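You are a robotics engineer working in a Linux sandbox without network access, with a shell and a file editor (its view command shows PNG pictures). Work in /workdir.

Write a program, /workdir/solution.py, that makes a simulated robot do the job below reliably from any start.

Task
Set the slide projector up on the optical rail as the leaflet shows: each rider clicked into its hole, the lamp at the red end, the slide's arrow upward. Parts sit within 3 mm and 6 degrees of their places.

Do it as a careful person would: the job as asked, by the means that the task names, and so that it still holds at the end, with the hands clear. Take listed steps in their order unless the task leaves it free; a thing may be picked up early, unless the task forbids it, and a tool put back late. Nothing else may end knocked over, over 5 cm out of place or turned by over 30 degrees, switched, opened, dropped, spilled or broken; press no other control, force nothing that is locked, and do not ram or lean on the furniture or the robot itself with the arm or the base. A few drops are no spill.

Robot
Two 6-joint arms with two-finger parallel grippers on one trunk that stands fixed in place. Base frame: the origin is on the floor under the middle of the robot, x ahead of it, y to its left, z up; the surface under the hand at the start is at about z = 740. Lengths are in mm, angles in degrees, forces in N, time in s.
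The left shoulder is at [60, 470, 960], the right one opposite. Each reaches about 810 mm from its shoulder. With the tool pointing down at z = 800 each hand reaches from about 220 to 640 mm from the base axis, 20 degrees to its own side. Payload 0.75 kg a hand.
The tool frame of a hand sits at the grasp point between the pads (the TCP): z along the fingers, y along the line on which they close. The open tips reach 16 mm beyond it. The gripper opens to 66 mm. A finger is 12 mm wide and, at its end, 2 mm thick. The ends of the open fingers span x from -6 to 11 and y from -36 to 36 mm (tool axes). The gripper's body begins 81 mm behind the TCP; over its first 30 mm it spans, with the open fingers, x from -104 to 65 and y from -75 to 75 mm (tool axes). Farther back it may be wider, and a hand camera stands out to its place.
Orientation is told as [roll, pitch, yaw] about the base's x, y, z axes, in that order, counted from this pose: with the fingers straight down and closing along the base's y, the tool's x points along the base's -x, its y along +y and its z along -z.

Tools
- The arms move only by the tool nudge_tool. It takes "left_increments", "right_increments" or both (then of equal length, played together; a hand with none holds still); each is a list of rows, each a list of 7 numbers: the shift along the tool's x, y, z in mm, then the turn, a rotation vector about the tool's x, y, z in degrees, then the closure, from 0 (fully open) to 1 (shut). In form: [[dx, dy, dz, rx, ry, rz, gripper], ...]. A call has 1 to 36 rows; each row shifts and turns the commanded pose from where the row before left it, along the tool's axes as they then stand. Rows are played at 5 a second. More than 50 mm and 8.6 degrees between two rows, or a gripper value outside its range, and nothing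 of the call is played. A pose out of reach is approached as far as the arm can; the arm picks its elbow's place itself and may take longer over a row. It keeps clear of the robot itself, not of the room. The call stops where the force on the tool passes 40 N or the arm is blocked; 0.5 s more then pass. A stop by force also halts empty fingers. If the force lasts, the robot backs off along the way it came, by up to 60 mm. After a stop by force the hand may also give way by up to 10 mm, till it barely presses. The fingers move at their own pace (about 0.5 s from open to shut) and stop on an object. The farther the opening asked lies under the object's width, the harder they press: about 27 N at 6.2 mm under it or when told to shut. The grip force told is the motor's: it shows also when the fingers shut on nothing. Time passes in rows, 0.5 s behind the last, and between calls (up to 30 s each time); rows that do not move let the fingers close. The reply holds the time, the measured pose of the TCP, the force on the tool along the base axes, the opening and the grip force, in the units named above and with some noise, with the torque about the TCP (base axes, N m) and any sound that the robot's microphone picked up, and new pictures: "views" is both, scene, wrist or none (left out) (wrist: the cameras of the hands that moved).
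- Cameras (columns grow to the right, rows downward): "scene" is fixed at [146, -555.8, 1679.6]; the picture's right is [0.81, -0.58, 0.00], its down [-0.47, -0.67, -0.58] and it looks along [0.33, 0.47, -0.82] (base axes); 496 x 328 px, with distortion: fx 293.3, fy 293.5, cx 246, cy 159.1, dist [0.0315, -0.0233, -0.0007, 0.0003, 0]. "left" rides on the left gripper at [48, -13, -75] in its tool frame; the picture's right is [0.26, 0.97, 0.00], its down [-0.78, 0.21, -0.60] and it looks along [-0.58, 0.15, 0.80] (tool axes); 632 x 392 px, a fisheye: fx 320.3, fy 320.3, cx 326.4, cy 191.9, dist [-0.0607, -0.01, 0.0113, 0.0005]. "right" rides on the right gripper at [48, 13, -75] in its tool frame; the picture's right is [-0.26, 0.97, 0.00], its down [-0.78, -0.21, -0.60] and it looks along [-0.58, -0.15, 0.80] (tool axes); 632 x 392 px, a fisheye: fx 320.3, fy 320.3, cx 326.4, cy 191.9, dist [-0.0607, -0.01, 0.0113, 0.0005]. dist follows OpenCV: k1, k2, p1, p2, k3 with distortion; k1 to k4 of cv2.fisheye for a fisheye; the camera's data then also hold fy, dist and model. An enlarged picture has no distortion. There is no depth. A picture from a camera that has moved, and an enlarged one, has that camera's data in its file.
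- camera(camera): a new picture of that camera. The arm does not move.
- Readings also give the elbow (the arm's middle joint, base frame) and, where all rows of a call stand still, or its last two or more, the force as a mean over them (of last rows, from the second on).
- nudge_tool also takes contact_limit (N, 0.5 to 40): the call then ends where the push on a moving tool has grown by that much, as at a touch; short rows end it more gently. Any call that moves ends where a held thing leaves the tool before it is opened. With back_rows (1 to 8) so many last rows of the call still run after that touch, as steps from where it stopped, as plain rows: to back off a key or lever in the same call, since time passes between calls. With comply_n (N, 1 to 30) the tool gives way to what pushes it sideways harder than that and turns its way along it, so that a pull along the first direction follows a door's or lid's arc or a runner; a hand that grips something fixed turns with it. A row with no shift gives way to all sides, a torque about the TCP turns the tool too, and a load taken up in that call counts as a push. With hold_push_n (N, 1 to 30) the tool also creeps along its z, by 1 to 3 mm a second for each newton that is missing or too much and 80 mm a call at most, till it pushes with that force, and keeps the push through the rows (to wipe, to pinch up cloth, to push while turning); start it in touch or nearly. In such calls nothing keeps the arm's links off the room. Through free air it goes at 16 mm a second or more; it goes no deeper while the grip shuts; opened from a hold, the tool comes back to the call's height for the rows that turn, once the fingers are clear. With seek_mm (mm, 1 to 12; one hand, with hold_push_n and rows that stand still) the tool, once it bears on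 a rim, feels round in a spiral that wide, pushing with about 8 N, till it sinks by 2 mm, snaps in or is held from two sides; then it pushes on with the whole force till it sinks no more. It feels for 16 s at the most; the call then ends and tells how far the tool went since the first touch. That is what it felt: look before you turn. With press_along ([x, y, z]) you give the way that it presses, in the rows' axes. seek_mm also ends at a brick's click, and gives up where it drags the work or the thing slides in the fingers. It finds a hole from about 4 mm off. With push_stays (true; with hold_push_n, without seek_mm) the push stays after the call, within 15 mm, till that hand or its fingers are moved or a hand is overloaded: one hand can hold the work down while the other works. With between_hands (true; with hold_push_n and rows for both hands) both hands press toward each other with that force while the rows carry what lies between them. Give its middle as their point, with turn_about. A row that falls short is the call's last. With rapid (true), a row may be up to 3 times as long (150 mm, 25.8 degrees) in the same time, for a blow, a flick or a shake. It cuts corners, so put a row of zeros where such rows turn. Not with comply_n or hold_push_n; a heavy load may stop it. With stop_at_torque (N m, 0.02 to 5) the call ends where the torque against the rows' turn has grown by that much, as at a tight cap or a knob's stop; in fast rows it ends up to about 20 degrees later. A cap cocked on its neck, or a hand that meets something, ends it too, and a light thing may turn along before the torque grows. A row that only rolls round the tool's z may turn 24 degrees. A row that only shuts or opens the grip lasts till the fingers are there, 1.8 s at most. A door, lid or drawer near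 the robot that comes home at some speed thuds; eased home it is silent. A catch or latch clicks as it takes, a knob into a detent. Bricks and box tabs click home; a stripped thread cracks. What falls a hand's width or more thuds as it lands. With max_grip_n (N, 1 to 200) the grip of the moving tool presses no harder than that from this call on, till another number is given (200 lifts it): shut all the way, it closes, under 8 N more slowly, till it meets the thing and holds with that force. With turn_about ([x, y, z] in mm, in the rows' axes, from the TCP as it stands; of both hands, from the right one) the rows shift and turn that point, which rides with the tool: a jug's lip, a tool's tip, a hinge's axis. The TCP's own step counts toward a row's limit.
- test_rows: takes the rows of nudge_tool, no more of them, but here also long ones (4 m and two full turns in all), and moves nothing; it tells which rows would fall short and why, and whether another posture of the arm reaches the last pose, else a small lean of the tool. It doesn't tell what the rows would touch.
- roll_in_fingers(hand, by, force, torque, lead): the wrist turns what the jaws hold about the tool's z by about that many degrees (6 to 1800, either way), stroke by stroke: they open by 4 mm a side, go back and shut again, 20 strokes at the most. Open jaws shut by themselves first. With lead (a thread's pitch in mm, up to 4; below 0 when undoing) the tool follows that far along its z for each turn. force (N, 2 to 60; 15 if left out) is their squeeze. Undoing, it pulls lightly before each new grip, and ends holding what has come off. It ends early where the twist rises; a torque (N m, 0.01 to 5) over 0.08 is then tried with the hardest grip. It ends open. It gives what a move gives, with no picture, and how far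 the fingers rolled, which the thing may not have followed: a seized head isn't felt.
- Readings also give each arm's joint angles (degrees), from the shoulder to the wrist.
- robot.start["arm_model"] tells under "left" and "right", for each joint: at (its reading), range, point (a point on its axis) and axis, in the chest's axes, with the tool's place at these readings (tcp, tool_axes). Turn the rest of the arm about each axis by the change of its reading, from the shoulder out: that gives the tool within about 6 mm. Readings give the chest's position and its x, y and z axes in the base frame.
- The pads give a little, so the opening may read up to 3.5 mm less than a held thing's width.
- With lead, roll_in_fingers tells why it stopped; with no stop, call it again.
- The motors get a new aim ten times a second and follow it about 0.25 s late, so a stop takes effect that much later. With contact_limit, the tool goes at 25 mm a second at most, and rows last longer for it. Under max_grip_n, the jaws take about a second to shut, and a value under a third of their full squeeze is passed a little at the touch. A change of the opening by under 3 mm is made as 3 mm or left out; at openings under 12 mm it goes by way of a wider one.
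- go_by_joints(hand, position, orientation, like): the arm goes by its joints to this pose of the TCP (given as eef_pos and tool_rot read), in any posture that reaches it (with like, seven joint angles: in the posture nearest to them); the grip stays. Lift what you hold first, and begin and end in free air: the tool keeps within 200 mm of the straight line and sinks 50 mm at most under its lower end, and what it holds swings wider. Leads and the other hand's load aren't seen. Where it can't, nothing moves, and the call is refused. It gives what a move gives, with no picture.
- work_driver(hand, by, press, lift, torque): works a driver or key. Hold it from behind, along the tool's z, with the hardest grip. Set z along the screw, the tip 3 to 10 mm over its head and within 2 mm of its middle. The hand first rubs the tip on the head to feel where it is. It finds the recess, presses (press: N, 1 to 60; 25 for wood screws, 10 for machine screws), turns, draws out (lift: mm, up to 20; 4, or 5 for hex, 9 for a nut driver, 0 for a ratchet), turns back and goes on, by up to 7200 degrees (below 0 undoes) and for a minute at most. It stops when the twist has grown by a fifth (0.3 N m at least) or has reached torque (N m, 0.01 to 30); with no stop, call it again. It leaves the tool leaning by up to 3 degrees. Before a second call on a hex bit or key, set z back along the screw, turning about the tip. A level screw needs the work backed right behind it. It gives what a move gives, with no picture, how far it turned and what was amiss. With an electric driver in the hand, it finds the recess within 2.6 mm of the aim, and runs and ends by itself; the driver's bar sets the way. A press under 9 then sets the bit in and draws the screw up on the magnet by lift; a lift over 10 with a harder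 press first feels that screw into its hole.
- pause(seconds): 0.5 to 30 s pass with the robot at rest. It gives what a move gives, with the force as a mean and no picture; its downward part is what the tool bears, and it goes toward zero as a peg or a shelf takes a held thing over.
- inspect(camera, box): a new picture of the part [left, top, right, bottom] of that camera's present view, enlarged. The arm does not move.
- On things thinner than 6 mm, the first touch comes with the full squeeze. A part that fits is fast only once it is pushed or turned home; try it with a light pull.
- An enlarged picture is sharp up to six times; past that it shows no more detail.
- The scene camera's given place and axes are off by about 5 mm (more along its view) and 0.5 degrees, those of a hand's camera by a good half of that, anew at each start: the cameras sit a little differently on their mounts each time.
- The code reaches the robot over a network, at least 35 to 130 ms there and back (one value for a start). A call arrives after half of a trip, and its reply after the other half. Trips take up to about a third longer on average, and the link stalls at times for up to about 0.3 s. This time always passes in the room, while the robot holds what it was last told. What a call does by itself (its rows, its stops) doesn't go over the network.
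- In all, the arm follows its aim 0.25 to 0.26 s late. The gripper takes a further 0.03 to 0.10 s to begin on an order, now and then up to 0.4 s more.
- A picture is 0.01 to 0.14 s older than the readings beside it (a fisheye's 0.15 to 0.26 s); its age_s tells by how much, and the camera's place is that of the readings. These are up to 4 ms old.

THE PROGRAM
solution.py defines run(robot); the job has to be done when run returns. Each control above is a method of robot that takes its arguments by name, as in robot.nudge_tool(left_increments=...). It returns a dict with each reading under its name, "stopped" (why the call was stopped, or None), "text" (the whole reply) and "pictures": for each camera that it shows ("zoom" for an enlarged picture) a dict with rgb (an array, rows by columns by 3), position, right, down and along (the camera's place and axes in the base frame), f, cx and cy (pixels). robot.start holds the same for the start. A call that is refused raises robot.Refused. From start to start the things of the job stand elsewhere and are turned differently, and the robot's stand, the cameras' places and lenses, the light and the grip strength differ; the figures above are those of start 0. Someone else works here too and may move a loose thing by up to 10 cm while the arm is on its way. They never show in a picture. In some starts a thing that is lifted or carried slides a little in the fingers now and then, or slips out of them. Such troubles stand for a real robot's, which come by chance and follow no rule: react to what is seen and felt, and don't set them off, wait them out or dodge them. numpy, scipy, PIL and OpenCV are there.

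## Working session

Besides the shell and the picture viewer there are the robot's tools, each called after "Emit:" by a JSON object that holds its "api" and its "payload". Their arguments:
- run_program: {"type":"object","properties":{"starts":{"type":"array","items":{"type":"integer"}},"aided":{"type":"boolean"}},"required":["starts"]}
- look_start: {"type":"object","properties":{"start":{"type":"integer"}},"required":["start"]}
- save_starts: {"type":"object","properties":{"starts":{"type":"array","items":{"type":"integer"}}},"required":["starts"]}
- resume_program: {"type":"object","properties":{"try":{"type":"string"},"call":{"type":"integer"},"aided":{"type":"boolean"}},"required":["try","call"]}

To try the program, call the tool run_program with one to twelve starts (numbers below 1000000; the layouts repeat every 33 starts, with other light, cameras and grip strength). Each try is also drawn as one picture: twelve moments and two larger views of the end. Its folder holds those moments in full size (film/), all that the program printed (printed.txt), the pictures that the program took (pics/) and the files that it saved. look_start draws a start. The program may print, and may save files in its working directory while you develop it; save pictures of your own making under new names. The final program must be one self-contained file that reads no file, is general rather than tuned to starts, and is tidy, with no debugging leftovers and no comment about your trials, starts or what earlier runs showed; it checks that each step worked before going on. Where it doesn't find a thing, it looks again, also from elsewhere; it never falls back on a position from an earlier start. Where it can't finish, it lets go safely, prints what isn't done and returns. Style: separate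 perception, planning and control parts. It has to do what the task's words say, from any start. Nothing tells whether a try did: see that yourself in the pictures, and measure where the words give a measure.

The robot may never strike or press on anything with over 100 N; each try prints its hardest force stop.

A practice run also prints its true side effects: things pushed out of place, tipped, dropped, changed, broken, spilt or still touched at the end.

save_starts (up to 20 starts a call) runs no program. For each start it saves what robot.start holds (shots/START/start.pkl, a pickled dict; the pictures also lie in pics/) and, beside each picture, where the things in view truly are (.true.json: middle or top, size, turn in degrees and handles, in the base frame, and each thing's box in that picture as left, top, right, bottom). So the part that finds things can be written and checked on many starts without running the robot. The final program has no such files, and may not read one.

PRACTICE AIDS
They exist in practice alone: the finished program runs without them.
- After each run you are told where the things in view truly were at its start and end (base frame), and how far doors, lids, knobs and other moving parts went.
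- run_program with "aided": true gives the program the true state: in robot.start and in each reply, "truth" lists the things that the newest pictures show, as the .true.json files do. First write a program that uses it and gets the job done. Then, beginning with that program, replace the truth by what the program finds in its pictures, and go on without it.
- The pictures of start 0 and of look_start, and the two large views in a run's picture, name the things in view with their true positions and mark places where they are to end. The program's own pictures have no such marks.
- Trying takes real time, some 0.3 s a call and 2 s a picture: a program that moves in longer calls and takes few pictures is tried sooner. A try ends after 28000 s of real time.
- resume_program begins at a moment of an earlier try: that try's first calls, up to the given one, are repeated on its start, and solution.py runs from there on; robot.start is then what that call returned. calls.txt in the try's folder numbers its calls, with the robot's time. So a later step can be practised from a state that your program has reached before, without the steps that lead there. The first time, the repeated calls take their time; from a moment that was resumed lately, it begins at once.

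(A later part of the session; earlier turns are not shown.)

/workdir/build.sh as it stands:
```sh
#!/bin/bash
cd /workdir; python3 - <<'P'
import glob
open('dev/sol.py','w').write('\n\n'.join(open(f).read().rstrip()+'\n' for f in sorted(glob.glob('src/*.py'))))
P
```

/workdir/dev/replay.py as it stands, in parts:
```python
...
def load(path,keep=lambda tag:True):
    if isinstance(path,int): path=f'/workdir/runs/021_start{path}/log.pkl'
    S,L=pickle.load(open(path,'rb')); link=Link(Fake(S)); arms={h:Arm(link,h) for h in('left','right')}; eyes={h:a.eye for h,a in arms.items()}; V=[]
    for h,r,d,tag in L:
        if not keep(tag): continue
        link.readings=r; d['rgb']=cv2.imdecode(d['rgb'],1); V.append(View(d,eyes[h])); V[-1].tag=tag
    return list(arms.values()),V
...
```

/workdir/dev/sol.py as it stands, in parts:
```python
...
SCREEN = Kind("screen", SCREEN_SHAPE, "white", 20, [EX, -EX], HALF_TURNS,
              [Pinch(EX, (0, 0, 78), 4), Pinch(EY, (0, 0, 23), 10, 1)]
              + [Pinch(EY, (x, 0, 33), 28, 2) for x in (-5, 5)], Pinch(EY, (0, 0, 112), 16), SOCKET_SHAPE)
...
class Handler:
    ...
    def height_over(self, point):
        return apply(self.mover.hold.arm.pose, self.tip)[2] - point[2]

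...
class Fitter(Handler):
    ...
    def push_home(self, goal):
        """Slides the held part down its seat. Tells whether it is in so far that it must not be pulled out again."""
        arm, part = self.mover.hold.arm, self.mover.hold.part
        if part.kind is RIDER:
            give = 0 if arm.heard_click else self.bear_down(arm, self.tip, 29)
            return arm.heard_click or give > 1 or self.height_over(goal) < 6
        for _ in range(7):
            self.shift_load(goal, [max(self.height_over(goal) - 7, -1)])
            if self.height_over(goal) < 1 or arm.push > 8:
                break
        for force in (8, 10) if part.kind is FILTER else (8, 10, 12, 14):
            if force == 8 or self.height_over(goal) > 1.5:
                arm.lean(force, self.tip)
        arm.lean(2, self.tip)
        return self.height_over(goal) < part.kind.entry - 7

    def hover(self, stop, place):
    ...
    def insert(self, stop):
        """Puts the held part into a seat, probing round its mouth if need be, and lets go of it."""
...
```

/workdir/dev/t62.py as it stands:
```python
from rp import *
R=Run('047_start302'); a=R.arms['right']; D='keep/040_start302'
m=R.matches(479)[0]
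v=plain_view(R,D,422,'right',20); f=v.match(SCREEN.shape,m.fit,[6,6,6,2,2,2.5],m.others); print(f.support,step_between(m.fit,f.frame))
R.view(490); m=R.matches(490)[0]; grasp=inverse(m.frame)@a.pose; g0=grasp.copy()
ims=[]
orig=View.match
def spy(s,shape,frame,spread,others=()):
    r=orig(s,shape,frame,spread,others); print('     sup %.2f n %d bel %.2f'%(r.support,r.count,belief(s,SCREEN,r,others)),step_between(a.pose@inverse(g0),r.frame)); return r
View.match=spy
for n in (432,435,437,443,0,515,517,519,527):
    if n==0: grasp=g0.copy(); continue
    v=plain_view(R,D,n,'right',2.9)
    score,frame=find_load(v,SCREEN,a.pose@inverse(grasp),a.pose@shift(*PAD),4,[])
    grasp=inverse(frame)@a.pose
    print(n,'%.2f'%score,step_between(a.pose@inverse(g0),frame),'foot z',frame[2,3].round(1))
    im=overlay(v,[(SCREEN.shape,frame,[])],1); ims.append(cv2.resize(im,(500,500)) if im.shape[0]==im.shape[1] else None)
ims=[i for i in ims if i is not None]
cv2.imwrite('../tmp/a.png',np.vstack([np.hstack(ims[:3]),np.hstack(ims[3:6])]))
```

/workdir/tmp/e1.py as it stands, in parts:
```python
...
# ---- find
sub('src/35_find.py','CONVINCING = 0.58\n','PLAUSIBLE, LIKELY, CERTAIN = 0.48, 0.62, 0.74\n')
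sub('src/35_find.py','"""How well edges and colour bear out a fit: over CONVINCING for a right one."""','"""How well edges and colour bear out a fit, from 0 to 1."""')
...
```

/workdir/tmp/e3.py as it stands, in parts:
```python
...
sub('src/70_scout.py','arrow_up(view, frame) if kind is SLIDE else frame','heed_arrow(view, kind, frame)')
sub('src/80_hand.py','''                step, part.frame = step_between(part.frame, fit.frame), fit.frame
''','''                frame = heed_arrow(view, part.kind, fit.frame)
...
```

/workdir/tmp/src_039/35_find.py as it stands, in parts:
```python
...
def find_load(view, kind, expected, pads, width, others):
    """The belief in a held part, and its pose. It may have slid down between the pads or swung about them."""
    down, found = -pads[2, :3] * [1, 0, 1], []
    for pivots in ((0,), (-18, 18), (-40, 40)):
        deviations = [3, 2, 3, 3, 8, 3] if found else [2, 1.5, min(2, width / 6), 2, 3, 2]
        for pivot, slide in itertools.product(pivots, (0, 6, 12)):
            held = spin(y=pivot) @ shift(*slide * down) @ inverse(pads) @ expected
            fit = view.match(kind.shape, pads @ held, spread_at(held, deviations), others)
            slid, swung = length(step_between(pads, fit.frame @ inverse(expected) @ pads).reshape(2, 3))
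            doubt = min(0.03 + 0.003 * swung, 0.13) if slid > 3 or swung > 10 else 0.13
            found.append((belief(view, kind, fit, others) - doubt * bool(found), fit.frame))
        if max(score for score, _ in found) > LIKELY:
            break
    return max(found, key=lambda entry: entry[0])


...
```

```bash
cd /workdir; python3 - <<'E'
import sys; sys.path.insert(0,'dev'); from ed import sub
sub('src/35_find.py','''    down, found = -pads[2, :3] * [1, 0, 1], []
''','''    down, found, counts = -pads[2, :3] * [1, 0, 1], [], []
''')
sub('src/35_find.py','''            doubt = min(0.03 + 0.003 * swung, 0.13) if slid > 3 or swung > 10 else 0.13
''','''            counts.append(max(fit.count, 1))
            unseen = max(1 - counts[-1] / counts[0], 0)
            doubt = min(0.03 + 0.003 * swung + 0.6 * unseen, 0.13) if slid > 3 or swung > 10 else 0.13
''')
E
./build.sh; cd dev; python3 t62.py
```

```text
0.8959783794515481 [-0.14 -0.72 -0.   -0.   -0.01 -0.12]
     sup 0.74 n 61 bel 0.68 [-0.7   0.08 -0.04 -0.23  0.25 -0.4 ]
     sup 0.66 n 68 bel 0.62 [-0.54  0.2  -5.86  0.33 -0.86 -0.41]
     sup 0.66 n 51 bel 0.60 [ -2.53  -1.1  -12.03  -0.88   1.69   0.55]
432 0.68 [-0.7   0.08 -0.04 -0.23  0.25 -0.4 ] foot z 773.4
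     sup 0.73 n 49 bel 0.66 [-1.04  0.7   0.55  0.08  0.32 -0.98]
     sup 0.62 n 41 bel 0.55 [-2.48  0.84 -6.09 -0.19  1.93 -0.39]
     sup 0.76 n 43 bel 0.68 [ -2.77  -0.98 -11.92  -0.91   1.61  -0.02]
435 0.66 [-1.04  0.7   0.55  0.08  0.32 -0.98] foot z 827.9
     sup 0.76 n 61 bel 0.71 [-0.74  0.09  0.57 -0.26  0.28 -0.56]
     sup 0.68 n 50 bel 0.62 [-2.06 -1.05 -4.9  -1.13  1.75  0.06]
     sup 0.75 n 50 bel 0.68 [ -2.55  -1.2  -11.36  -1.     1.71   0.3 ]
437 0.71 [-0.74  0.09  0.57 -0.26  0.28 -0.56] foot z 829.2
     sup 0.75 n 60 bel 0.69 [-0.61  0.07  0.58 -0.26  0.27 -0.39]
     sup 0.68 n 50 bel 0.61 [-1.93 -1.1  -4.9  -1.14  1.78  0.36]
     sup 0.73 n 50 bel 0.66 [ -2.51  -1.16 -11.55  -0.95   1.7    0.37]
443 0.69 [-0.61  0.07  0.58 -0.26  0.27 -0.39] foot z 808.0
     sup 0.68 n 67 bel 0.64 [-0.08 -0.36  0.4   0.39 -0.41 -0.39]
     sup 0.67 n 58 bel 0.62 [-1.72 -1.6  -5.8  -0.67  1.44  0.37]
     sup 0.64 n 63 bel 0.59 [ -1.99  -1.72 -11.9   -0.42   1.12   0.59]
515 0.64 [-0.08 -0.36  0.4   0.39 -0.41 -0.39] foot z 804.8
     sup 0.63 n 52 bel 0.57 [-1.17 -0.27  0.48  0.19  0.29 -0.95]
     sup 0.64 n 40 bel 0.57 [-2.55 -4.22 -5.18 -2.3   1.65 -0.45]
     sup 0.64 n 52 bel 0.59 [ -2.53  -0.32 -11.52   0.36   0.82  -0.6 ]
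     sup 0.65 n 48 bel 0.59 [-1.38  0.42  3.54  0.26  0.87 -1.27]
     sup 0.66 n 41 bel 0.59 [-7.93 -4.73  0.88 -1.95  3.97  0.31]
     sup 0.59 n 40 bel 0.53 [ -2.34 -11.07  -7.52  -5.61   0.92  -0.12]
     sup 0.63 n 42 bel 0.56 [-1.41  6.12  4.1   1.98  1.22 -1.23]
     sup 0.64 n 38 bel 0.56 [-7.75  0.22  0.9  -1.7   3.87  0.15]
     sup 0.62 n 37 bel 0.55 [-2.48  1.54 -5.5  -1.1   1.65 -0.48]
     sup 0.52 n 13 bel 0.38 [ -5.53 -52.91  20.05 -41.6    4.82  -1.13]
     sup 0.39 n 38 bel 0.34 [ -2.82 -47.05   9.89 -35.33   1.62   0.42]
     sup 0.38 n 41 bel 0.34 [ -3.49 -46.22   3.19 -33.1    1.07  -0.15]
     sup 0.46 n 41 bel 0.41 [-4.56 55.63 22.95 46.29  2.6   0.67]
     sup 0.46 n 40 bel 0.41 [-5.33 53.66 18.35 43.37  2.92  1.08]
     sup 0.51 n 32 bel 0.44 [-4.71 80.6  39.92 62.91  0.33  2.22]
517 0.57 [-1.17 -0.27  0.48  0.19  0.29 -0.95] foot z 828.6
     sup 0.67 n 64 bel 0.62 [-0.77 -0.45  0.49  0.17  0.16 -0.71]
     sup 0.70 n 54 bel 0.65 [-2.26 -1.48 -5.48 -0.7   1.71 -0.17]
     sup 0.67 n 64 bel 0.62 [ -2.26  -1.57 -11.37  -0.27   0.87  -0.09]
519 0.62 [-0.77 -0.45  0.49  0.17  0.16 -0.71] foot z 822.7
     sup 0.70 n 64 bel 0.65 [-0.57 -0.52  0.47  0.16  0.13 -0.44]
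     sup 0.68 n 54 bel 0.63 [-2.04 -1.62 -5.27 -0.75  1.72  0.22]
     sup 0.64 n 66 bel 0.59 [ -1.97  -1.62 -11.4   -0.24   0.84   0.39]
527 0.65 [-0.57 -0.52  0.47  0.16  0.13 -0.44] foot z 798.6
```

```bash
cd /workdir/dev; python3 - <<'E'
import pickle,numpy as np,itertools,collections
C=pickle.load(open('contests.pkl','rb'))
H=collections.defaultdict(list)
for (run,g),G in itertools.groupby(C,key=lambda c:(c['run'],c['grip'])):
    G=list(G)
    for h in G[0]['homes']: H[G[0]['kind'],h[1]].append(float(h[2]))
for k,v in sorted(H.items()):
    v=np.sort(v); print(k,len(v),v[:3].round(1),v[-8:].round(1))
E
grep -n "entry" ../src/12_kit.py; grep -n "= Kind(" -A1 ../src/12_kit.py
```

```text
('blue lens', 'True') 48 [0.  0.5 0.5] [1.7 1.8 1.8 2.8 2.9 3.2 3.2 3.3]
('holder', 'True') 146 [-1.7 -1.3 -1.3] [1.9 2.2 2.4 2.5 3.6 3.9 4.2 4.6]
('lamp', 'True') 54 [-2.3 -1.7 -1.2] [0.6 0.7 0.8 0.8 0.9 1.  1.  1. ]
('red lens', 'True') 48 [-0.4  0.1  0.1] [1.3 1.4 1.5 1.6 1.8 2.2 2.3 2.4]
('rider', 'False') 11 [8.1 8.3 8.5] [8.5 8.6 8.7 8.7 8.9 9.1 9.1 9.3]
('rider', 'True') 239 [-2.7 -2.6 -1.7] [1.1 1.1 1.1 1.2 1.2 1.3 2.3 5.9]
('screen', 'False') 4 [14.5 15.1 15.8] [14.5 15.1 15.8 16.5]
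('screen', 'True') 46 [-2.6 -2.3 -1.6] [1.3 1.5 1.7 1.7 1.7 3.6 3.7 3.8]
('slide', 'True') 47 [-1.7 -1.2  0.4] [1.5 1.5 1.5 1.7 1.8 2.2 2.7 4.8]
('yellow filter', 'True') 53 [-0.8 -0.4 -0.2] [ 4.   6.2  7.3  8.9 11.2 11.5 12.8 16.9]
55:    entry is how far it slides from its first touch to its seat, sides are the directions in which
60:    def __init__(self, name, shape, colour, entry, sides, twins, pinches, crown=None, fixture=None):
61:        self.name, self.shape, self.colour, self.entry = name, shape, colour, entry
75:RAIL = Kind("rail", RAIL_SHAPE, "red", 0, [], [spin()],
76-            [Pinch(EY, (x, 0, 21), 30, (x / 40) ** 2) for x in (-80, -40, 0, 40, 80)])
77:RIDER = Kind("rider", RIDER_SHAPE, "grey", 12, [-EZ, EX, -EX, EY, -EY], HALF_TURNS,
78-             [Pinch(EY, (0, 0, 26), 44, 0.1), Pinch(EX, (0, 0, 26), 32), Pinch(EX, (0, 0, 35), 32, 3)]
--
82:LAMP = Kind("lamp", LAMP_SHAPE, "green", 20, [-EX, EZ], [spin()],
83-            [Pinch(EY, (-4, 0, 62), 50), Pinch(EY, (-4, 0, 75), 50, 0.1), Pinch(EY, (3, 0, 83), 50, 0.4),
--
87:HOLDER = Kind("holder", HOLDER_SHAPE, "black", 20, [EX, -EX], HALF_TURNS,
88-              [Pinch(EX, (0, 0, 39), 14), Pinch(EY, (0, 0, 55), 60, 2)]
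--
90:SCREEN = Kind("screen", SCREEN_SHAPE, "white", 20, [EX, -EX], HALF_TURNS,
91-              [Pinch(EX, (0, 0, 78), 4), Pinch(EY, (0, 0, 23), 10, 1)]
```

```bash
cd /workdir; cat src/90_job.py
```

```text
# =============================================================================
# The job
# =============================================================================

class Builder:
    """Works through the leaflet, and gets out of trouble where a step fails."""

    TRIES, PRESSES, ROUNDS, PATIENCE = 9, 4, 4, 45
    MISHAPS = (Trouble, ValueError, LookupError, cv2.error)

    def __init__(self, robot):
        link = Link(robot)
        self.arms = [Arm(link, "left"), Arm(link, "right")]
        self.scene = Scene()
        self.mover = Mover(self.arms, self.scene)
        self.scout, self.fitter = Scout(self.mover), Fitter(self.mover)
        self.troubles, self.patience = 0, self.PATIENCE

    def persist(self, step, *arguments):
        """Repeats a step till it says that nothing is left to do, and tells whether it did."""
        for _ in range(min(self.TRIES, self.patience)):
            try:
                self.recover()
                finished = step(*arguments)
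                self.troubles = 0
                if finished:
                    return True
            except self.MISHAPS as trouble:
                print(f"Trying again: {trouble}.")
                self.troubles += 1
                self.patience -= 1
        return False

    def recover(self):
        """Gets the hands clear after trouble, and looks for what is lost."""
        scene = self.scene
        if scene.ground is None:
            return
        if self.troubles:
            self.clear_hands(keep_load=self.troubles < 3)
        if scene.rail.lost:
            self.scout.audit()
        for part in scene.parts:
            if part.lost and not part.sought:
                self.put_away()
                self.scout.search_for(part)

    def clear_hands(self, keep_load):
        """Takes empty hands away from what they may touch, and notes a load that has fallen."""
        mover, fitter, hold = self.mover, self.fitter, self.mover.hold
        if hold:
            hold.arm.play([], rest=4)
            fitter.load_corners()
            if not fitter.has_load():
                mover.hold = None
                self.scene.lose(hold.part)
            elif not keep_load:
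                hold.part.failed_holds.append(hold)
                self.put_away()
        for arm in mover.away if mover.hold is None else ():
            if Obstacles(self.scene).cost(arm.pose[None], arm.opening)[0] > 0:
                with contextlib.suppress(Trouble):
                    fitter.release(arm, arm.opening - 8)

    def put_away(self):
        """Lays down what is held, as it is held, on the nearest free spot."""
        hold, scene = self.mover.hold, self.scene
        if hold is None:
            return
        self.fitter.load_corners()
        part, shape = hold.part, hold.part.kind.shape
        spot = min((apply(stop.frame, shape.middle) for stop in table_stops(scene, part, [hold.arm] * 2)),
                   key=lambda spot: length(spot - part.middle), default=part.middle)
        floor, shoulder = scene.floors(spot)[0], hold.arm.links.shoulder
        attitude = turn(EZ * (heading(spot - shoulder) - heading(part.middle - shoulder))) @ part.frame[:3, :3]
        self.mover.move(hold.arm, lay(shape, attitude, spot, floor + 30) @ hold.grasp)
        self.fitter.lower(floor)
        scene.lose(part)

    def carry(self, parts, goals_of):
        """Takes the handiest of these parts one leg toward its goals. Tells whether there was a way."""
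        scene, fitter = self.scene, self.fitter
        if self.mover.hold and self.mover.hold.part not in parts:
            self.put_away()
            return True
        if self.mover.hold is None:
            leg = min((plan_carry(scene, part, self.arms, goals_of(part)) for part in parts), key=lambda leg: leg.cost)
            if leg.cost > HARDEST:
                return False
            fitter.pick(leg.hold)
        hold = self.mover.hold
        leg = plan_carry(scene, hold.part, self.arms, goals_of(hold.part), hold)
        if leg.cost > HARDEST:
            hold.part.failed_holds.append(hold)
            self.put_away()
            raise Trouble(f"the {hold.part.kind.name} could not be brought to its place as it was held")
        if leg.stop.seat:
            fitter.insert(leg.stop)
        else:
            fitter.set_down(leg.stop.frame)
        return True

    def move_aside(self, parts, area):
        """Takes one of these parts out of an area, if it can be with the same side up."""
        def goals_of(part):
            stops = table_stops(self.scene, part, self.arms, area)
            return [stop for stop in stops if stop.frame[2, :3] @ part.frame[2, :3] > 0.6] or stops

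        return self.carry(parts, goals_of)

    def make_room(self, part, goals):
        blocker = find_blocker(self.scene, part, self.arms, goals)
        return blocker is not None and self.move_aside([blocker], length(GROUND.places - part.middle[:2]) < 220)

    def survey(self):
        for arm in self.arms:
            arm.anchor()
        self.scout.survey()
        return True

    def bring_rail(self):
        move = RailPlanner(self.scene, self.arms).next_move()
        if move is None:
            return True
        hold, frames, blockers = move
        if not blockers and self.mover.hold is None:
            self.fitter.haul(hold, frames)
            return False
        swept = np.any([length(GROUND.places - frame[:2, 3]) < 170 for frame in frames], axis=0)
        return not self.move_aside(blockers, swept)

    def fill(self, seat):
        scene = self.scene
        if scene.is_done(seat) or not scene.is_ready(seat):
            return True
        if scene.is_filled(seat):
            if scene.occupant(seat).presses >= self.PRESSES:
                return True
            self.put_away()
            self.fitter.press(plan_press(scene, scene.occupant(seat), self.arms))
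            return False

        def goals_of(part):
            return [stop for stop in seat_stops(scene, part)
                    if stop.seat is seat and seat.accepts(part.kind, stop.twist)]

        parts = sorted((part for part in scene.parts if part.kind is seat.kind and not part.lost
                        and not (part.seat and scene.is_filled(part.seat))),
                       key=lambda part: part.middle @ scene.rail.frame[:3, 0])
        arms = [nearest_arm(self.arms, part.middle) for part in parts]
        handiest = [part for part, arm in zip(parts, arms) if arm is arms[0] or self.mover.hold]
        return not parts or not (self.carry(handiest, goals_of) or self.carry(parts, goals_of)
                                 or self.make_room(parts[0], goals_of(parts[0])))

    def check(self):
        self.put_away()
        self.scout.audit()
        for part in self.scene.parts:
            part.sought, part.presses = False, min(part.presses, self.PRESSES - 1)
        return True

    def withdraw(self):
        """Lays down what is held and parks both arms."""
        for _ in range(3):
            try:
                if self.scene.ground:
                    self.clear_hands(keep_load=False)
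                for arm in self.mover.away:
                    self.mover.park(arm)
                return
            except self.MISHAPS as trouble:
                print(f"Trying again: {trouble}.")

    def undone(self):
        return [seat.name for seat in self.scene.seats if not self.scene.is_done(seat)]

    def build(self):
        """Tells whether a last look bore out what is known of the scene."""
        if not self.persist(self.survey):
            return False
        self.persist(self.bring_rail)
        for _ in range(self.ROUNDS):
            for seat in self.scene.seats:
                self.persist(self.fill, seat)
            if self.persist(self.check) and not self.undone():
                return True
        return False


def run(robot):
    builder, done = Builder(robot), False
    try:
        done = builder.build()
    finally:
        builder.withdraw()
        print("The projector is set up." if done else "Not done: " + ", ".join(builder.undone() or ["the last check"]))
```

```bash
cd /workdir; python3 - <<'E'
import sys; sys.path.insert(0,'dev'); from ed import sub
sub('src/80_hand.py','''        return self.height_over(goal) < part.kind.entry - 7
''','''        return self.height_over(goal) < (6 if part.kind is SCREEN else part.kind.entry - 7)
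''')
E
./build.sh; python3 dev/flake.py; cp dev/sol.py solution.py; diff keep/solution_040.py solution.py; cp solution.py keep/solution_048.py
```

```text
unused ['_']
unknown attrs ['Refused', 'accumulate', 'as_matrix', 'as_rotvec', 'sliding_window_view', 'stride_tricks', 'suppress']
unused local stop_costs {'row'}
long lines [] lines 2536
1007c1007
<     down, found = -pads[2, :3] * [1, 0, 1], []
---
>     down, found, counts = -pads[2, :3] * [1, 0, 1], [], []
1014c1014,1016
<             doubt = min(0.03 + 0.003 * swung, 0.13) if slid > 3 or swung > 10 else 0.13
---
>             counts.append(max(fit.count, 1))
>             unseen = max(1 - counts[-1] / counts[0], 0)
>             doubt = min(0.03 + 0.003 * swung + 0.6 * unseen, 0.13) if slid > 3 or swung > 10 else 0.13
1513c1515
<     A rider that is down but leans is pressed on its high side, though not so far out that the rail could tip.
---
>     A rider that leans is pressed on its high side, though not so far out that the rail could tip.
1516c1518
<     if part.kind is RIDER and part.leans and part.gap < 2.5:
---
>     if part.kind is RIDER and part.leans:
2258c2260
<         return self.height_over(goal) < part.kind.entry - 7
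---
>         return self.height_over(goal) < (6 if part.kind is SCREEN else part.kind.entry - 7)
```

Emit:
{"api": "run_program", "payload": {"starts": [304,305,306,307,308,309,310,311,312,313,314,315]}}

```text
start 304: the program ran to its end; ended at 826 s after 639 calls; force stops 0; side effects: none; picture: runs/048_start304/film.png
truly, at the start (base frame, mm): optical rail middle [505.0, -81.0, 757.0], turned -69.0 degrees; green lamp house middle [395.0, 420.0, 771.0], turned 90.0 degrees; black mount holder middle [574.0, 188.0, 787.0], turned -90.0 degrees; black mount holder middle [574.0, 263.0, 787.0], turned -90.0 degrees; black mount holder middle [603.0, -327.0, 787.0], turned -90.0 degrees; white screen middle [588.0, -482.0, 805.0], turned -90.0 degrees; yellow filter middle [574.0, 343.0, 774.0], turned -90.0 degrees; blue condenser lens middle [413.0, -482.0, 774.0], turned -90.0 degrees; orange arrow slide middle [413.0, -402.0, 774.0], turned -90.0 degrees; red projection lens middle [563.0, -402.0, 774.0], turned -90.0 degrees; grey rider middle [350.0, 69.0, 759.0], turned -154.0 degrees; grey rider middle [417.0, 162.0, 768.0], turned 14.0 degrees; grey rider middle [324.0, 272.0, 768.0], turned -15.0 degrees; grey rider middle [331.0, -304.0, 763.0], turned -76.0 degrees; grey rider middle [518.0, -328.0, 768.0], turned -60.0 degrees; left optics parts board middle [474.0, 263.0, 753.0], turned -90.0 degrees
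truly, at the end (base frame, mm): optical rail middle [396.0, -127.0, 757.0], turned -89.0 degrees; green lamp house middle [393.0, 7.0, 826.0], turned -89.0 degrees; black mount holder middle [395.0, -110.0, 818.0], turned -89.0 degrees; black mount holder middle [394.0, -58.0, 818.0], turned -89.0 degrees; black mount holder middle [397.0, -172.0, 818.0], turned -89.0 degrees; white screen middle [399.0, -270.0, 836.0], turned -88.0 degrees; yellow filter middle [394.0, -13.0, 847.0], turned -89.0 degrees; blue condenser lens middle [394.0, -58.0, 847.0], turned -89.0 degrees; orange arrow slide middle [395.0, -110.0, 847.0], turned -89.0 degrees; red projection lens middle [397.0, -172.0, 847.0], turned -89.0 degrees; grey rider middle [393.0, 7.0, 781.0], turned -89.0 degrees; grey rider middle [394.0, -58.0, 781.0], turned 91.0 degrees; grey rider middle [395.0, -110.0, 781.0], turned 91.0 degrees; grey rider middle [399.0, -271.0, 781.0], turned -89.0 degrees; grey rider middle [397.0, -173.0, 781.0], turned -88.0 degrees; right optics parts board middle [504.0, -402.0, 753.0], turned -90.0 degrees
The projector is set up.

start 305: the program ran to its end; ended at 838 s after 644 calls; force stops 0; side effects: none; picture: runs/048_start305/film.png
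truly, at the start (base frame, mm): optical rail middle [478.0, -2.0, 757.0], turned 162.0 degrees; green lamp house middle [342.0, 522.0, 767.0], turned 88.0 degrees; black mount holder middle [590.0, 235.0, 787.0], turned -93.0 degrees; black mount holder middle [593.0, 310.0, 787.0], turned -93.0 degrees; black mount holder middle [603.0, -277.0, 787.0], turned -90.0 degrees; white screen middle [588.0, -432.0, 805.0], turned -90.0 degrees; yellow filter middle [597.0, 389.0, 774.0], turned -93.0 degrees; blue condenser lens middle [413.0, -432.0, 774.0], turned -90.0 degrees; orange arrow slide middle [413.0, -352.0, 774.0], turned -90.0 degrees; red projection lens middle [563.0, -352.0, 774.0], turned -90.0 degrees; grey rider middle [337.0, 184.0, 759.0], turned 74.0 degrees; grey rider middle [499.0, 239.0, 768.0], turned 98.0 degrees; grey rider middle [425.0, 313.0, 768.0], turned 36.0 degrees; grey rider middle [449.0, -249.0, 768.0], turned 21.0 degrees; grey rider middle [567.0, -231.0, 768.0], turned -74.0 degrees; left optics parts board middle [493.0, 315.0, 753.0], turned -93.0 degrees
truly, at the end (base frame, mm): optical rail middle [385.0, -76.0, 757.0], turned -90.0 degrees; green lamp house middle [386.0, 58.0, 826.0], turned -90.0 degrees; black mount holder middle [386.0, -6.0, 818.0], turned -91.0 degrees; black mount holder middle [385.0, -58.0, 818.0], turned -90.0 degrees; black mount holder middle [385.0, -121.0, 818.0], turned -90.0 degrees; white screen middle [385.0, -219.0, 836.0], turned -90.0 degrees; yellow filter middle [386.0, 38.0, 847.0], turned -90.0 degrees; blue condenser lens middle [386.0, -6.0, 847.0], turned -91.0 degrees; orange arrow slide middle [385.0, -59.0, 847.0], turned -91.0 degrees; red projection lens middle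 [384.0, -122.0, 847.0], turned -90.0 degrees; grey rider middle [386.0, -6.0, 781.0], turned 90.0 degrees; grey rider middle [386.0, 59.0, 781.0], turned 90.0 degrees; grey rider middle [385.0, -58.0, 781.0], turned 90.0 degrees; grey rider middle [385.0, -121.0, 781.0], turned 90.0 degrees; grey rider middle [384.0, -219.0, 781.0], turned -91.0 degrees; right optics parts board middle [509.0, -351.0, 753.0], turned -90.0 degrees
The projector is set up.

start 306: the program ran to its end; ended at 1133 s after 896 calls; force stops 0; side effects: none; picture: runs/048_start306/film.png
truly, at the start (base frame, mm): optical rail middle [465.0, -39.0, 757.0], turned -88.0 degrees; green lamp house middle [307.0, 558.0, 767.0], turned 132.0 degrees; black mount holder middle [553.0, 217.0, 787.0], turned -90.0 degrees; black mount holder middle [553.0, 292.0, 787.0], turned -90.0 degrees; black mount holder middle [553.0, -277.0, 787.0], turned -90.0 degrees; white screen middle [538.0, -432.0, 805.0], turned -90.0 degrees; yellow filter middle [553.0, 372.0, 774.0], turned -90.0 degrees; blue condenser lens middle [363.0, -432.0, 774.0], turned -90.0 degrees; orange arrow slide middle [363.0, -352.0, 774.0], turned -90.0 degrees; red projection lens middle [513.0, -352.0, 774.0], turned -90.0 degrees; grey rider middle [319.0, 146.0, 763.0], turned 161.0 degrees; grey rider middle [475.0, 186.0, 768.0], turned 89.0 degrees; grey rider middle [400.0, 269.0, 768.0], turned -115.0 degrees; grey rider middle [298.0, -285.0, 768.0], turned -147.0 degrees; grey rider middle [474.0, -298.0, 768.0], turned 168.0 degrees; left optics parts board middle [453.0, 292.0, 753.0], turned -90.0 degrees
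truly, at the end (base frame, mm): optical rail middle [357.0, -76.0, 757.0], turned -89.0 degrees; green lamp house middle [355.0, 58.0, 826.0], turned -89.0 degrees; black mount holder middle [357.0, -59.0, 818.0], turned -90.0 degrees; black mount holder middle [356.0, -6.0, 818.0], turned -90.0 degrees; black mount holder middle [358.0, -121.0, 818.0], turned -90.0 degrees; white screen middle [359.0, -219.0, 836.0], turned 90.0 degrees; yellow filter middle [355.0, 39.0, 847.0], turned -89.0 degrees; blue condenser lens middle [356.0, -5.0, 847.0], turned -90.0 degrees; orange arrow slide middle [357.0, -58.0, 847.0], turned -90.0 degrees; red projection lens middle [358.0, -121.0, 847.0], turned -90.0 degrees; grey rider middle [357.0, -58.0, 781.0], turned 91.0 degrees; grey rider middle [355.0, 59.0, 781.0], turned 91.0 degrees; grey rider middle [356.0, -6.0, 781.0], turned -90.0 degrees; grey rider middle [358.0, -121.0, 781.0], turned -89.0 degrees; grey rider middle [359.0, -219.0, 781.0], turned 90.0 degrees; right optics parts board middle [449.0, -348.0, 753.0], turned -90.0 degrees
Trying again: the screen does not sit in the fingers as it should.
Trying again: the screen does not sit in the fingers as it should.
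Trying again: the screen at station 5 is not in its seat.
Trying again: the fingers did not close right on the screen.
The projector is set up.

start 307: the program ran to its end; ended at 874 s after 679 calls; force stops 0; side effects: none; picture: runs/048_start307/film.png
truly, at the start (base frame, mm): optical rail middle [573.0, 23.0, 757.0], turned -92.0 degrees; green lamp house middle [541.0, 466.0, 776.0], turned 77.0 degrees; black mount holder middle [653.0, 267.0, 787.0], turned -90.0 degrees; black mount holder middle [653.0, 342.0, 787.0], turned -90.0 degrees; black mount holder middle [653.0, -227.0, 787.0], turned -90.0 degrees; white screen middle [638.0, -382.0, 805.0], turned -90.0 degrees; yellow filter middle [653.0, 422.0, 774.0], turned -90.0 degrees; blue condenser lens middle [463.0, -382.0, 774.0], turned -90.0 degrees; orange arrow slide middle [463.0, -302.0, 774.0], turned -90.0 degrees; red projection lens middle [613.0, -302.0, 774.0], turned -90.0 degrees; grey rider middle [454.0, 147.0, 759.0], turned -99.0 degrees; grey rider middle [549.0, 288.0, 768.0], turned 137.0 degrees; grey rider middle [480.0, 327.0, 768.0], turned -13.0 degrees; grey rider middle [418.0, -171.0, 763.0], turned 53.0 degrees; grey rider middle [584.0, -231.0, 768.0], turned -75.0 degrees; left optics parts board middle [553.0, 342.0, 753.0], turned -90.0 degrees
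truly, at the end (base frame, mm): optical rail middle [422.0, -9.0, 757.0], turned -90.0 degrees; green lamp house middle [422.0, 126.0, 826.0], turned -89.0 degrees; black mount holder middle [423.0, 9.0, 818.0], turned -90.0 degrees; black mount holder middle [421.0, 61.0, 819.0], turned -91.0 degrees; black mount holder middle [423.0, -54.0, 818.0], turned -90.0 degrees; white screen middle [422.0, -152.0, 836.0], turned -89.0 degrees; yellow filter middle [422.0, 106.0, 848.0], turned -89.0 degrees; blue condenser lens middle [420.0, 61.0, 848.0], turned -91.0 degrees; orange arrow slide middle [423.0, 9.0, 847.0], turned -90.0 degrees; red projection lens middle [423.0, -54.0, 847.0], turned -90.0 degrees; grey rider middle [422.0, 126.0, 781.0], turned -89.0 degrees; grey rider middle [422.0, 61.0, 782.0], turned 90.0 degrees; grey rider middle [422.0, 9.0, 781.0], turned -89.0 degrees; grey rider middle [422.0, -54.0, 781.0], turned 90.0 degrees; grey rider middle [422.0, -152.0, 781.0], turned -90.0 degrees; left optics parts board middle [555.0, 340.0, 753.0], turned -90.0 degrees
Trying again: the rail is not where it was.
The projector is set up.

start 308: the program ran to its end; ended at 945 s after 716 calls; force stops 0; side effects: none; picture: runs/048_start308/film.png
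truly, at the start (base frame, mm): optical rail middle [480.0, -29.0, 757.0], turned -92.0 degrees; green lamp house middle [392.0, 431.0, 773.0], turned 90.0 degrees; black mount holder middle [553.0, 217.0, 787.0], turned -90.0 degrees; black mount holder middle [553.0, 292.0, 787.0], turned -90.0 degrees; black mount holder middle [559.0, -319.0, 787.0], turned -93.0 degrees; white screen middle [535.0, -473.0, 805.0], turned -93.0 degrees; yellow filter middle [553.0, 372.0, 774.0], turned -90.0 degrees; blue condenser lens middle [360.0, -464.0, 774.0], turned -93.0 degrees; orange arrow slide middle [365.0, -384.0, 774.0], turned -93.0 degrees; red projection lens middle [515.0, -392.0, 774.0], turned -93.0 degrees; grey rider middle [356.0, 121.0, 759.0], turned 28.0 degrees; grey rider middle [438.0, 237.0, 768.0], turned 66.0 degrees; grey rider middle [320.0, 267.0, 768.0], turned -170.0 degrees; grey rider middle [292.0, -247.0, 763.0], turned -66.0 degrees; grey rider middle [468.0, -283.0, 768.0], turned 74.0 degrees; left optics parts board middle [453.0, 292.0, 753.0], turned -90.0 degrees
truly, at the end (base frame, mm): optical rail middle [355.0, -102.0, 757.0], turned -90.0 degrees; green lamp house middle [355.0, 32.0, 826.0], turned -91.0 degrees; black mount holder middle [354.0, -85.0, 819.0], turned -90.0 degrees; black mount holder middle [355.0, -33.0, 818.0], turned -91.0 degrees; black mount holder middle [355.0, -147.0, 818.0], turned -90.0 degrees; white screen middle [354.0, -245.0, 836.0], turned -90.0 degrees; yellow filter middle [355.0, 12.0, 847.0], turned -91.0 degrees; blue condenser lens middle [355.0, -32.0, 847.0], turned -91.0 degrees; orange arrow slide middle [353.0, -84.0, 848.0], turned -90.0 degrees; red projection lens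 middle [356.0, -147.0, 847.0], turned -90.0 degrees; grey rider middle [355.0, -33.0, 781.0], turned 90.0 degrees; grey rider middle [355.0, 32.0, 781.0], turned 90.0 degrees; grey rider middle [354.0, -85.0, 782.0], turned -90.0 degrees; grey rider middle [354.0, -246.0, 781.0], turned 90.0 degrees; grey rider middle [355.0, -148.0, 781.0], turned 90.0 degrees; right optics parts board middle [458.0, -388.0, 753.0], turned -93.0 degrees
Trying again: the place of the lamp at station 1 is hidden.
Trying again: the place of the lamp at station 1 is hidden.
The projector is set up.

start 309: the program ran to its end; ended at 1058 s after 790 calls; force stops 0; side effects: none; picture: runs/048_start309/film.png
truly, at the start (base frame, mm): optical rail middle [440.0, -11.0, 757.0], turned -178.0 degrees; green lamp house middle [525.0, 178.0, 771.0], turned -81.0 degrees; black mount holder middle [609.0, 279.0, 787.0], turned -81.0 degrees; black mount holder middle [598.0, 353.0, 787.0], turned -81.0 degrees; black mount holder middle [575.0, -315.0, 787.0], turned -94.0 degrees; white screen middle [550.0, -469.0, 805.0], turned -94.0 degrees; yellow filter middle [585.0, 432.0, 774.0], turned -81.0 degrees; blue condenser lens middle [376.0, -458.0, 774.0], turned -94.0 degrees; orange arrow slide middle [381.0, -378.0, 774.0], turned -94.0 degrees; red projection lens middle [530.0, -387.0, 774.0], turned -94.0 degrees; grey rider middle [370.0, 94.0, 759.0], turned 73.0 degrees; grey rider middle [514.0, 251.0, 768.0], turned -102.0 degrees; grey rider middle [383.0, 304.0, 768.0], turned -81.0 degrees; grey rider middle [316.0, -149.0, 759.0], turned -95.0 degrees; grey rider middle [403.0, -191.0, 759.0], turned 89.0 degrees; left optics parts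 board middle [499.0, 337.0, 753.0], turned -81.0 degrees
truly, at the end (base frame, mm): optical rail middle [352.0, -99.0, 757.0], turned -92.0 degrees; green lamp house middle [355.0, 35.0, 826.0], turned -92.0 degrees; black mount holder middle [354.0, -29.0, 818.0], turned -92.0 degrees; black mount holder middle [352.0, -82.0, 818.0], turned -91.0 degrees; black mount holder middle [350.0, -144.0, 818.0], turned -93.0 degrees; white screen middle [347.0, -242.0, 836.0], turned -91.0 degrees; yellow filter middle [355.0, 15.0, 849.0], turned -91.0 degrees; blue condenser lens middle [354.0, -28.0, 847.0], turned -92.0 degrees; orange arrow slide middle [351.0, -82.0, 847.0], turned -91.0 degrees; red projection lens middle [350.0, -145.0, 847.0], turned -93.0 degrees; grey rider middle [354.0, -29.0, 781.0], turned 89.0 degrees; grey rider middle [347.0, -242.0, 781.0], turned -90.0 degrees; grey rider middle [355.0, 36.0, 781.0], turned -92.0 degrees; grey rider middle [350.0, -144.0, 781.0], turned -92.0 degrees; grey rider middle [352.0, -81.0, 781.0], turned 89.0 degrees; right optics parts board middle [473.0, -384.0, 753.0], turned -94.0 degrees
The projector is set up.

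start 310: the program ran to its end; ended at 880 s after 646 calls; force stops 0; side effects: none; picture: runs/048_start310/film.png
truly, at the start (base frame, mm): optical rail middle [433.0, -127.0, 757.0], turned 141.0 degrees; green lamp house middle [334.0, 321.0, 795.0], turned -114.0 degrees; black mount holder middle [529.0, 147.0, 787.0], turned -88.0 degrees; black mount holder middle [527.0, 222.0, 787.0], turned -88.0 degrees; black mount holder middle [576.0, -421.0, 787.0], turned -91.0 degrees; white screen middle [557.0, -576.0, 805.0], turned -91.0 degrees; yellow filter middle [525.0, 302.0, 774.0], turned -88.0 degrees; blue condenser lens middle [382.0, -573.0, 774.0], turned -91.0 degrees; orange arrow slide middle [384.0, -493.0, 774.0], turned -91.0 degrees; red projection lens middle [534.0, -496.0, 774.0], turned -91.0 degrees; grey rider middle [306.0, 99.0, 765.0], turned -179.0 degrees; grey rider middle [432.0, 100.0, 765.0], turned 3.0 degrees; grey rider middle [352.0, 223.0, 768.0], turned -126.0 degrees; grey rider middle [341.0, -358.0, 763.0], turned 8.0 degrees; grey rider middle [451.0, -374.0, 768.0], turned -124.0 degrees; left optics parts board middle [427.0, 219.0, 753.0], turned -88.0 degrees
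truly, at the end (base frame, mm): optical rail middle [349.0, -113.0, 757.0], turned -92.0 degrees; green lamp house middle [354.0, 20.0, 826.0], turned -92.0 degrees; black mount holder middle [351.0, -44.0, 818.0], turned -92.0 degrees; black mount holder middle [350.0, -96.0, 818.0], turned -91.0 degrees; black mount holder middle [348.0, -159.0, 818.0], turned -91.0 degrees; white screen middle [345.0, -257.0, 836.0], turned -92.0 degrees; yellow filter middle [353.0, 0.0, 847.0], turned -92.0 degrees; blue condenser lens middle [350.0, -44.0, 847.0], turned -92.0 degrees; orange arrow slide middle [350.0, -95.0, 847.0], turned -91.0 degrees; red projection lens middle [348.0, -160.0, 847.0], turned -91.0 degrees; grey rider middle [351.0, -44.0, 781.0], turned -92.0 degrees; grey rider middle [350.0, -96.0, 781.0], turned 89.0 degrees; grey rider middle [354.0, 21.0, 781.0], turned -92.0 degrees; grey rider middle [345.0, -257.0, 781.0], turned 88.0 degrees; grey rider middle [348.0, -159.0, 781.0], turned -91.0 degrees; right optics parts board middle [474.0, -494.0, 753.0], turned -91.0 degrees
Trying again: the lamp is not where it was.
The projector is set up.

start 311: the program ran to its end; ended at 1004 s after 756 calls; force stops 0; side effects: none; picture: runs/048_start311/film.png
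truly, at the start (base frame, mm): optical rail middle [416.0, -43.0, 757.0], turned 139.0 degrees; green lamp house middle [507.0, 575.0, 767.0], turned 113.0 degrees; black mount holder middle [549.0, 229.0, 787.0], turned -89.0 degrees; black mount holder middle [548.0, 304.0, 787.0], turned -89.0 degrees; black mount holder middle [553.0, -277.0, 787.0], turned -90.0 degrees; white screen middle [538.0, -432.0, 805.0], turned -90.0 degrees; yellow filter middle [547.0, 384.0, 774.0], turned -89.0 degrees; blue condenser lens middle [363.0, -432.0, 774.0], turned -90.0 degrees; orange arrow slide middle [363.0, -352.0, 774.0], turned -90.0 degrees; red projection lens middle [513.0, -352.0, 774.0], turned -90.0 degrees; grey rider middle [321.0, 188.0, 768.0], turned 33.0 degrees; grey rider middle [466.0, 187.0, 765.0], turned 1.0 degrees; grey rider middle [293.0, 310.0, 765.0], turned -95.0 degrees; grey rider middle [314.0, -281.0, 768.0], turned -169.0 degrees; grey rider middle [469.0, -240.0, 768.0], turned -95.0 degrees; left optics parts board middle [448.0, 303.0, 753.0], turned -89.0 degrees
truly, at the end (base frame, mm): optical rail middle [354.0, -57.0, 757.0], turned -93.0 degrees; green lamp house middle [362.0, 77.0, 826.0], turned -94.0 degrees; black mount holder middle [355.0, -39.0, 818.0], turned -94.0 degrees; black mount holder middle [359.0, 13.0, 818.0], turned -94.0 degrees; black mount holder middle [352.0, -102.0, 818.0], turned -94.0 degrees; white screen middle [346.0, -200.0, 836.0], turned -93.0 degrees; yellow filter middle [361.0, 57.0, 848.0], turned -94.0 degrees; blue condenser lens middle [359.0, 13.0, 847.0], turned -94.0 degrees; orange arrow slide middle [356.0, -39.0, 847.0], turned -94.0 degrees; red projection lens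 middle [352.0, -103.0, 847.0], turned -94.0 degrees; grey rider middle [362.0, 78.0, 781.0], turned 87.0 degrees; grey rider middle [358.0, 13.0, 781.0], turned 86.0 degrees; grey rider middle [355.0, -39.0, 781.0], turned -94.0 degrees; grey rider middle [346.0, -200.0, 781.0], turned -95.0 degrees; grey rider middle [352.0, -102.0, 781.0], turned -94.0 degrees; right optics parts board middle [454.0, -352.0, 753.0], turned -90.0 degrees
Trying again: the rail is not where it was.
The projector is set up.

start 312: the program ran to its end; ended at 892 s after 697 calls; force stops 0; side effects: none; picture: runs/048_start312/film.png
truly, at the start (base frame, mm): optical rail middle [534.0, 7.0, 757.0], turned -171.0 degrees; green lamp house middle [508.0, 471.0, 795.0], turned -82.0 degrees; black mount holder middle [636.0, 305.0, 787.0], turned -93.0 degrees; black mount holder middle [640.0, 380.0, 787.0], turned -93.0 degrees; black mount holder middle [693.0, -264.0, 787.0], turned -92.0 degrees; white screen middle [673.0, -418.0, 805.0], turned -92.0 degrees; yellow filter middle [644.0, 460.0, 774.0], turned -93.0 degrees; blue condenser lens middle [498.0, -413.0, 774.0], turned -92.0 degrees; orange arrow slide middle [501.0, -333.0, 774.0], turned -92.0 degrees; red projection lens middle [651.0, -337.0, 774.0], turned -92.0 degrees; grey rider middle [394.0, 176.0, 759.0], turned 81.0 degrees; grey rider middle [471.0, 320.0, 768.0], turned -171.0 degrees; grey rider middle [373.0, 366.0, 763.0], turned 80.0 degrees; grey rider middle [484.0, -202.0, 763.0], turned 36.0 degrees; grey rider middle [613.0, -266.0, 768.0], turned 31.0 degrees
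truly, at the end (base frame, mm): optical rail middle [430.0, -51.0, 757.0], turned -91.0 degrees; green lamp house middle [432.0, 83.0, 826.0], turned -90.0 degrees; black mount holder middle [430.0, -33.0, 818.0], turned -91.0 degrees; black mount holder middle [431.0, 19.0, 818.0], turned -90.0 degrees; black mount holder middle [429.0, -96.0, 818.0], turned -91.0 degrees; white screen middle [428.0, -193.0, 836.0], turned -90.0 degrees; yellow filter middle [431.0, 63.0, 849.0], turned -91.0 degrees; blue condenser lens middle [430.0, 20.0, 847.0], turned -90.0 degrees; orange arrow slide middle [430.0, -33.0, 847.0], turned -91.0 degrees; red projection lens middle [430.0, -95.0, 847.0], turned -91.0 degrees; grey rider middle [432.0, 84.0, 781.0], turned 89.0 degrees; grey rider middle [431.0, 19.0, 781.0], turned -90.0 degrees; grey rider middle [430.0, -33.0, 781.0], turned 90.0 degrees; grey rider middle [429.0, -96.0, 781.0], turned 89.0 degrees; grey rider middle [427.0, -194.0, 781.0], turned 90.0 degrees; left optics parts board middle [537.0, 385.0, 753.0], turned -93.0 degrees
Trying again: the rider is not where it was.
The projector is set up.

start 313: the program ran to its end; ended at 820 s after 643 calls; force stops 0; side effects: none; picture: runs/048_start313/film.png
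truly, at the start (base frame, mm): optical rail middle [500.0, 24.0, 757.0], turned -91.0 degrees; green lamp house middle [571.0, 502.0, 767.0], turned 180.0 degrees; black mount holder middle [603.0, 267.0, 787.0], turned -90.0 degrees; black mount holder middle [603.0, 342.0, 787.0], turned -90.0 degrees; black mount holder middle [595.0, -271.0, 787.0], turned -88.0 degrees; white screen middle [586.0, -427.0, 805.0], turned -88.0 degrees; yellow filter middle [603.0, 422.0, 774.0], turned -90.0 degrees; blue condenser lens middle [411.0, -434.0, 774.0], turned -88.0 degrees; orange arrow slide middle [408.0, -354.0, 774.0], turned -88.0 degrees; red projection lens middle [558.0, -348.0, 774.0], turned -88.0 degrees; grey rider middle [364.0, 139.0, 759.0], turned -131.0 degrees; grey rider middle [468.0, 236.0, 768.0], turned 134.0 degrees; grey rider middle [377.0, 302.0, 768.0], turned -11.0 degrees; grey rider middle [321.0, -336.0, 763.0], turned -67.0 degrees; grey rider middle [428.0, -303.0, 768.0], turned 90.0 degrees; left optics parts board middle [503.0, 342.0, 753.0], turned -90.0 degrees
truly, at the end (base frame, mm): optical rail middle [393.0, -61.0, 757.0], turned -91.0 degrees; green lamp house middle [394.0, 73.0, 826.0], turned -92.0 degrees; black mount holder middle [392.0, -43.0, 818.0], turned -91.0 degrees; black mount holder middle [394.0, 9.0, 818.0], turned -91.0 degrees; black mount holder middle [393.0, -107.0, 818.0], turned -91.0 degrees; white screen middle [392.0, -204.0, 836.0], turned -90.0 degrees; yellow filter middle [393.0, 54.0, 847.0], turned -92.0 degrees; blue condenser lens middle [393.0, 9.0, 847.0], turned -91.0 degrees; orange arrow slide middle [392.0, -44.0, 847.0], turned -91.0 degrees; red projection lens middle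 [393.0, -106.0, 847.0], turned -91.0 degrees; grey rider middle [394.0, 74.0, 781.0], turned -91.0 degrees; grey rider middle [394.0, 9.0, 781.0], turned 90.0 degrees; grey rider middle [393.0, -43.0, 781.0], turned -91.0 degrees; grey rider middle [392.0, -204.0, 781.0], turned -90.0 degrees; grey rider middle [393.0, -106.0, 781.0], turned 89.0 degrees; right optics parts board middle [508.0, -349.0, 753.0], turned -88.0 degrees
The projector is set up.

start 314: the program ran to its end; ended at 1107 s after 767 calls; force stops 0; side effects: none; picture: runs/048_start314/film.png
truly, at the start (base frame, mm): optical rail middle [428.0, -33.0, 757.0], turned -89.0 degrees; green lamp house middle [335.0, 391.0, 776.0], turned -84.0 degrees; black mount holder middle [553.0, 263.0, 787.0], turned -91.0 degrees; black mount holder middle [555.0, 338.0, 787.0], turned -91.0 degrees; black mount holder middle [546.0, -278.0, 787.0], turned -90.0 degrees; white screen middle [532.0, -433.0, 805.0], turned -90.0 degrees; yellow filter middle [556.0, 418.0, 774.0], turned -91.0 degrees; blue condenser lens middle [357.0, -434.0, 774.0], turned -90.0 degrees; orange arrow slide middle [357.0, -354.0, 774.0], turned -90.0 degrees; red projection lens middle [507.0, -353.0, 774.0], turned -90.0 degrees; grey rider middle [300.0, 202.0, 763.0], turned -55.0 degrees; grey rider middle [381.0, 177.0, 756.0], turned -114.0 degrees; grey rider middle [356.0, 304.0, 768.0], turned 166.0 degrees; grey rider middle [328.0, -145.0, 759.0], turned 17.0 degrees; grey rider middle [456.0, -283.0, 768.0], turned -24.0 degrees; left optics parts board middle [455.0, 340.0, 753.0], turned -91.0 degrees
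truly, at the end (base frame, mm): optical rail middle [355.0, -75.0, 757.0], turned -90.0 degrees; green lamp house middle [356.0, 59.0, 826.0], turned -89.0 degrees; black mount holder middle [355.0, -5.0, 818.0], turned -90.0 degrees; black mount holder middle [356.0, -57.0, 818.0], turned -91.0 degrees; black mount holder middle [355.0, -120.0, 818.0], turned -90.0 degrees; white screen middle [356.0, -219.0, 836.0], turned -90.0 degrees; yellow filter middle [356.0, 40.0, 847.0], turned -89.0 degrees; blue condenser lens middle [355.0, -5.0, 847.0], turned -90.0 degrees; orange arrow slide middle [356.0, -57.0, 847.0], turned -91.0 degrees; red projection lens middle [355.0, -120.0, 847.0], turned -90.0 degrees; grey rider middle [355.0, -57.0, 781.0], turned 89.0 degrees; grey rider middle [355.0, -120.0, 781.0], turned -89.0 degrees; grey rider middle [356.0, 60.0, 781.0], turned 91.0 degrees; grey rider middle [355.0, -5.0, 781.0], turned -90.0 degrees; grey rider middle [355.0, -218.0, 781.0], turned -91.0 degrees; left optics parts board middle [452.0, 340.0, 753.0], turned -92.0 degrees
Trying again: the rider is not where it was.
The projector is set up.

start 315: the program ran to its end; ended at 862 s after 663 calls; force stops 0; side effects: none; picture: runs/048_start315/film.png
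truly, at the start (base frame, mm): optical rail middle [427.0, -57.0, 757.0], turned 146.0 degrees; green lamp house middle [436.0, 543.0, 767.0], turned 79.0 degrees; black mount holder middle [537.0, 201.0, 787.0], turned -92.0 degrees; black mount holder middle [539.0, 276.0, 787.0], turned -92.0 degrees; black mount holder middle [559.0, -313.0, 787.0], turned -91.0 degrees; white screen middle [541.0, -467.0, 805.0], turned -91.0 degrees; yellow filter middle [541.0, 356.0, 774.0], turned -92.0 degrees; blue condenser lens middle [366.0, -464.0, 774.0], turned -91.0 degrees; orange arrow slide middle [367.0, -384.0, 774.0], turned -91.0 degrees; red projection lens middle [517.0, -387.0, 774.0], turned -91.0 degrees; grey rider middle [355.0, 158.0, 765.0], turned 16.0 degrees; grey rider middle [462.0, 214.0, 768.0], turned -105.0 degrees; grey rider middle [339.0, 295.0, 768.0], turned 40.0 degrees; grey rider middle [346.0, -279.0, 768.0], turned 99.0 degrees; grey rider middle [450.0, -301.0, 768.0], turned -136.0 degrees; left optics parts board middle [439.0, 279.0, 753.0], turned -92.0 degrees
truly, at the end (base frame, mm): optical rail middle [348.0, -107.0, 757.0], turned -91.0 degrees; green lamp house middle [351.0, 27.0, 826.0], turned -91.0 degrees; black mount holder middle [348.0, -89.0, 818.0], turned -92.0 degrees; black mount holder middle [350.0, -38.0, 819.0], turned -91.0 degrees; black mount holder middle [347.0, -151.0, 818.0], turned -92.0 degrees; white screen middle [344.0, -250.0, 836.0], turned -91.0 degrees; yellow filter middle [350.0, 7.0, 847.0], turned -91.0 degrees; blue condenser lens middle [350.0, -39.0, 848.0], turned -91.0 degrees; orange arrow slide middle [348.0, -89.0, 847.0], turned -92.0 degrees; red projection lens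 middle [347.0, -151.0, 847.0], turned -92.0 degrees; grey rider middle [348.0, -89.0, 781.0], turned 89.0 degrees; grey rider middle [351.0, 28.0, 781.0], turned -90.0 degrees; grey rider middle [349.0, -37.0, 782.0], turned 89.0 degrees; grey rider middle [345.0, -250.0, 781.0], turned 89.0 degrees; grey rider middle [347.0, -152.0, 781.0], turned -92.0 degrees; right optics parts board middle [457.0, -385.0, 753.0], turned -91.0 degrees
The projector is set up.
```

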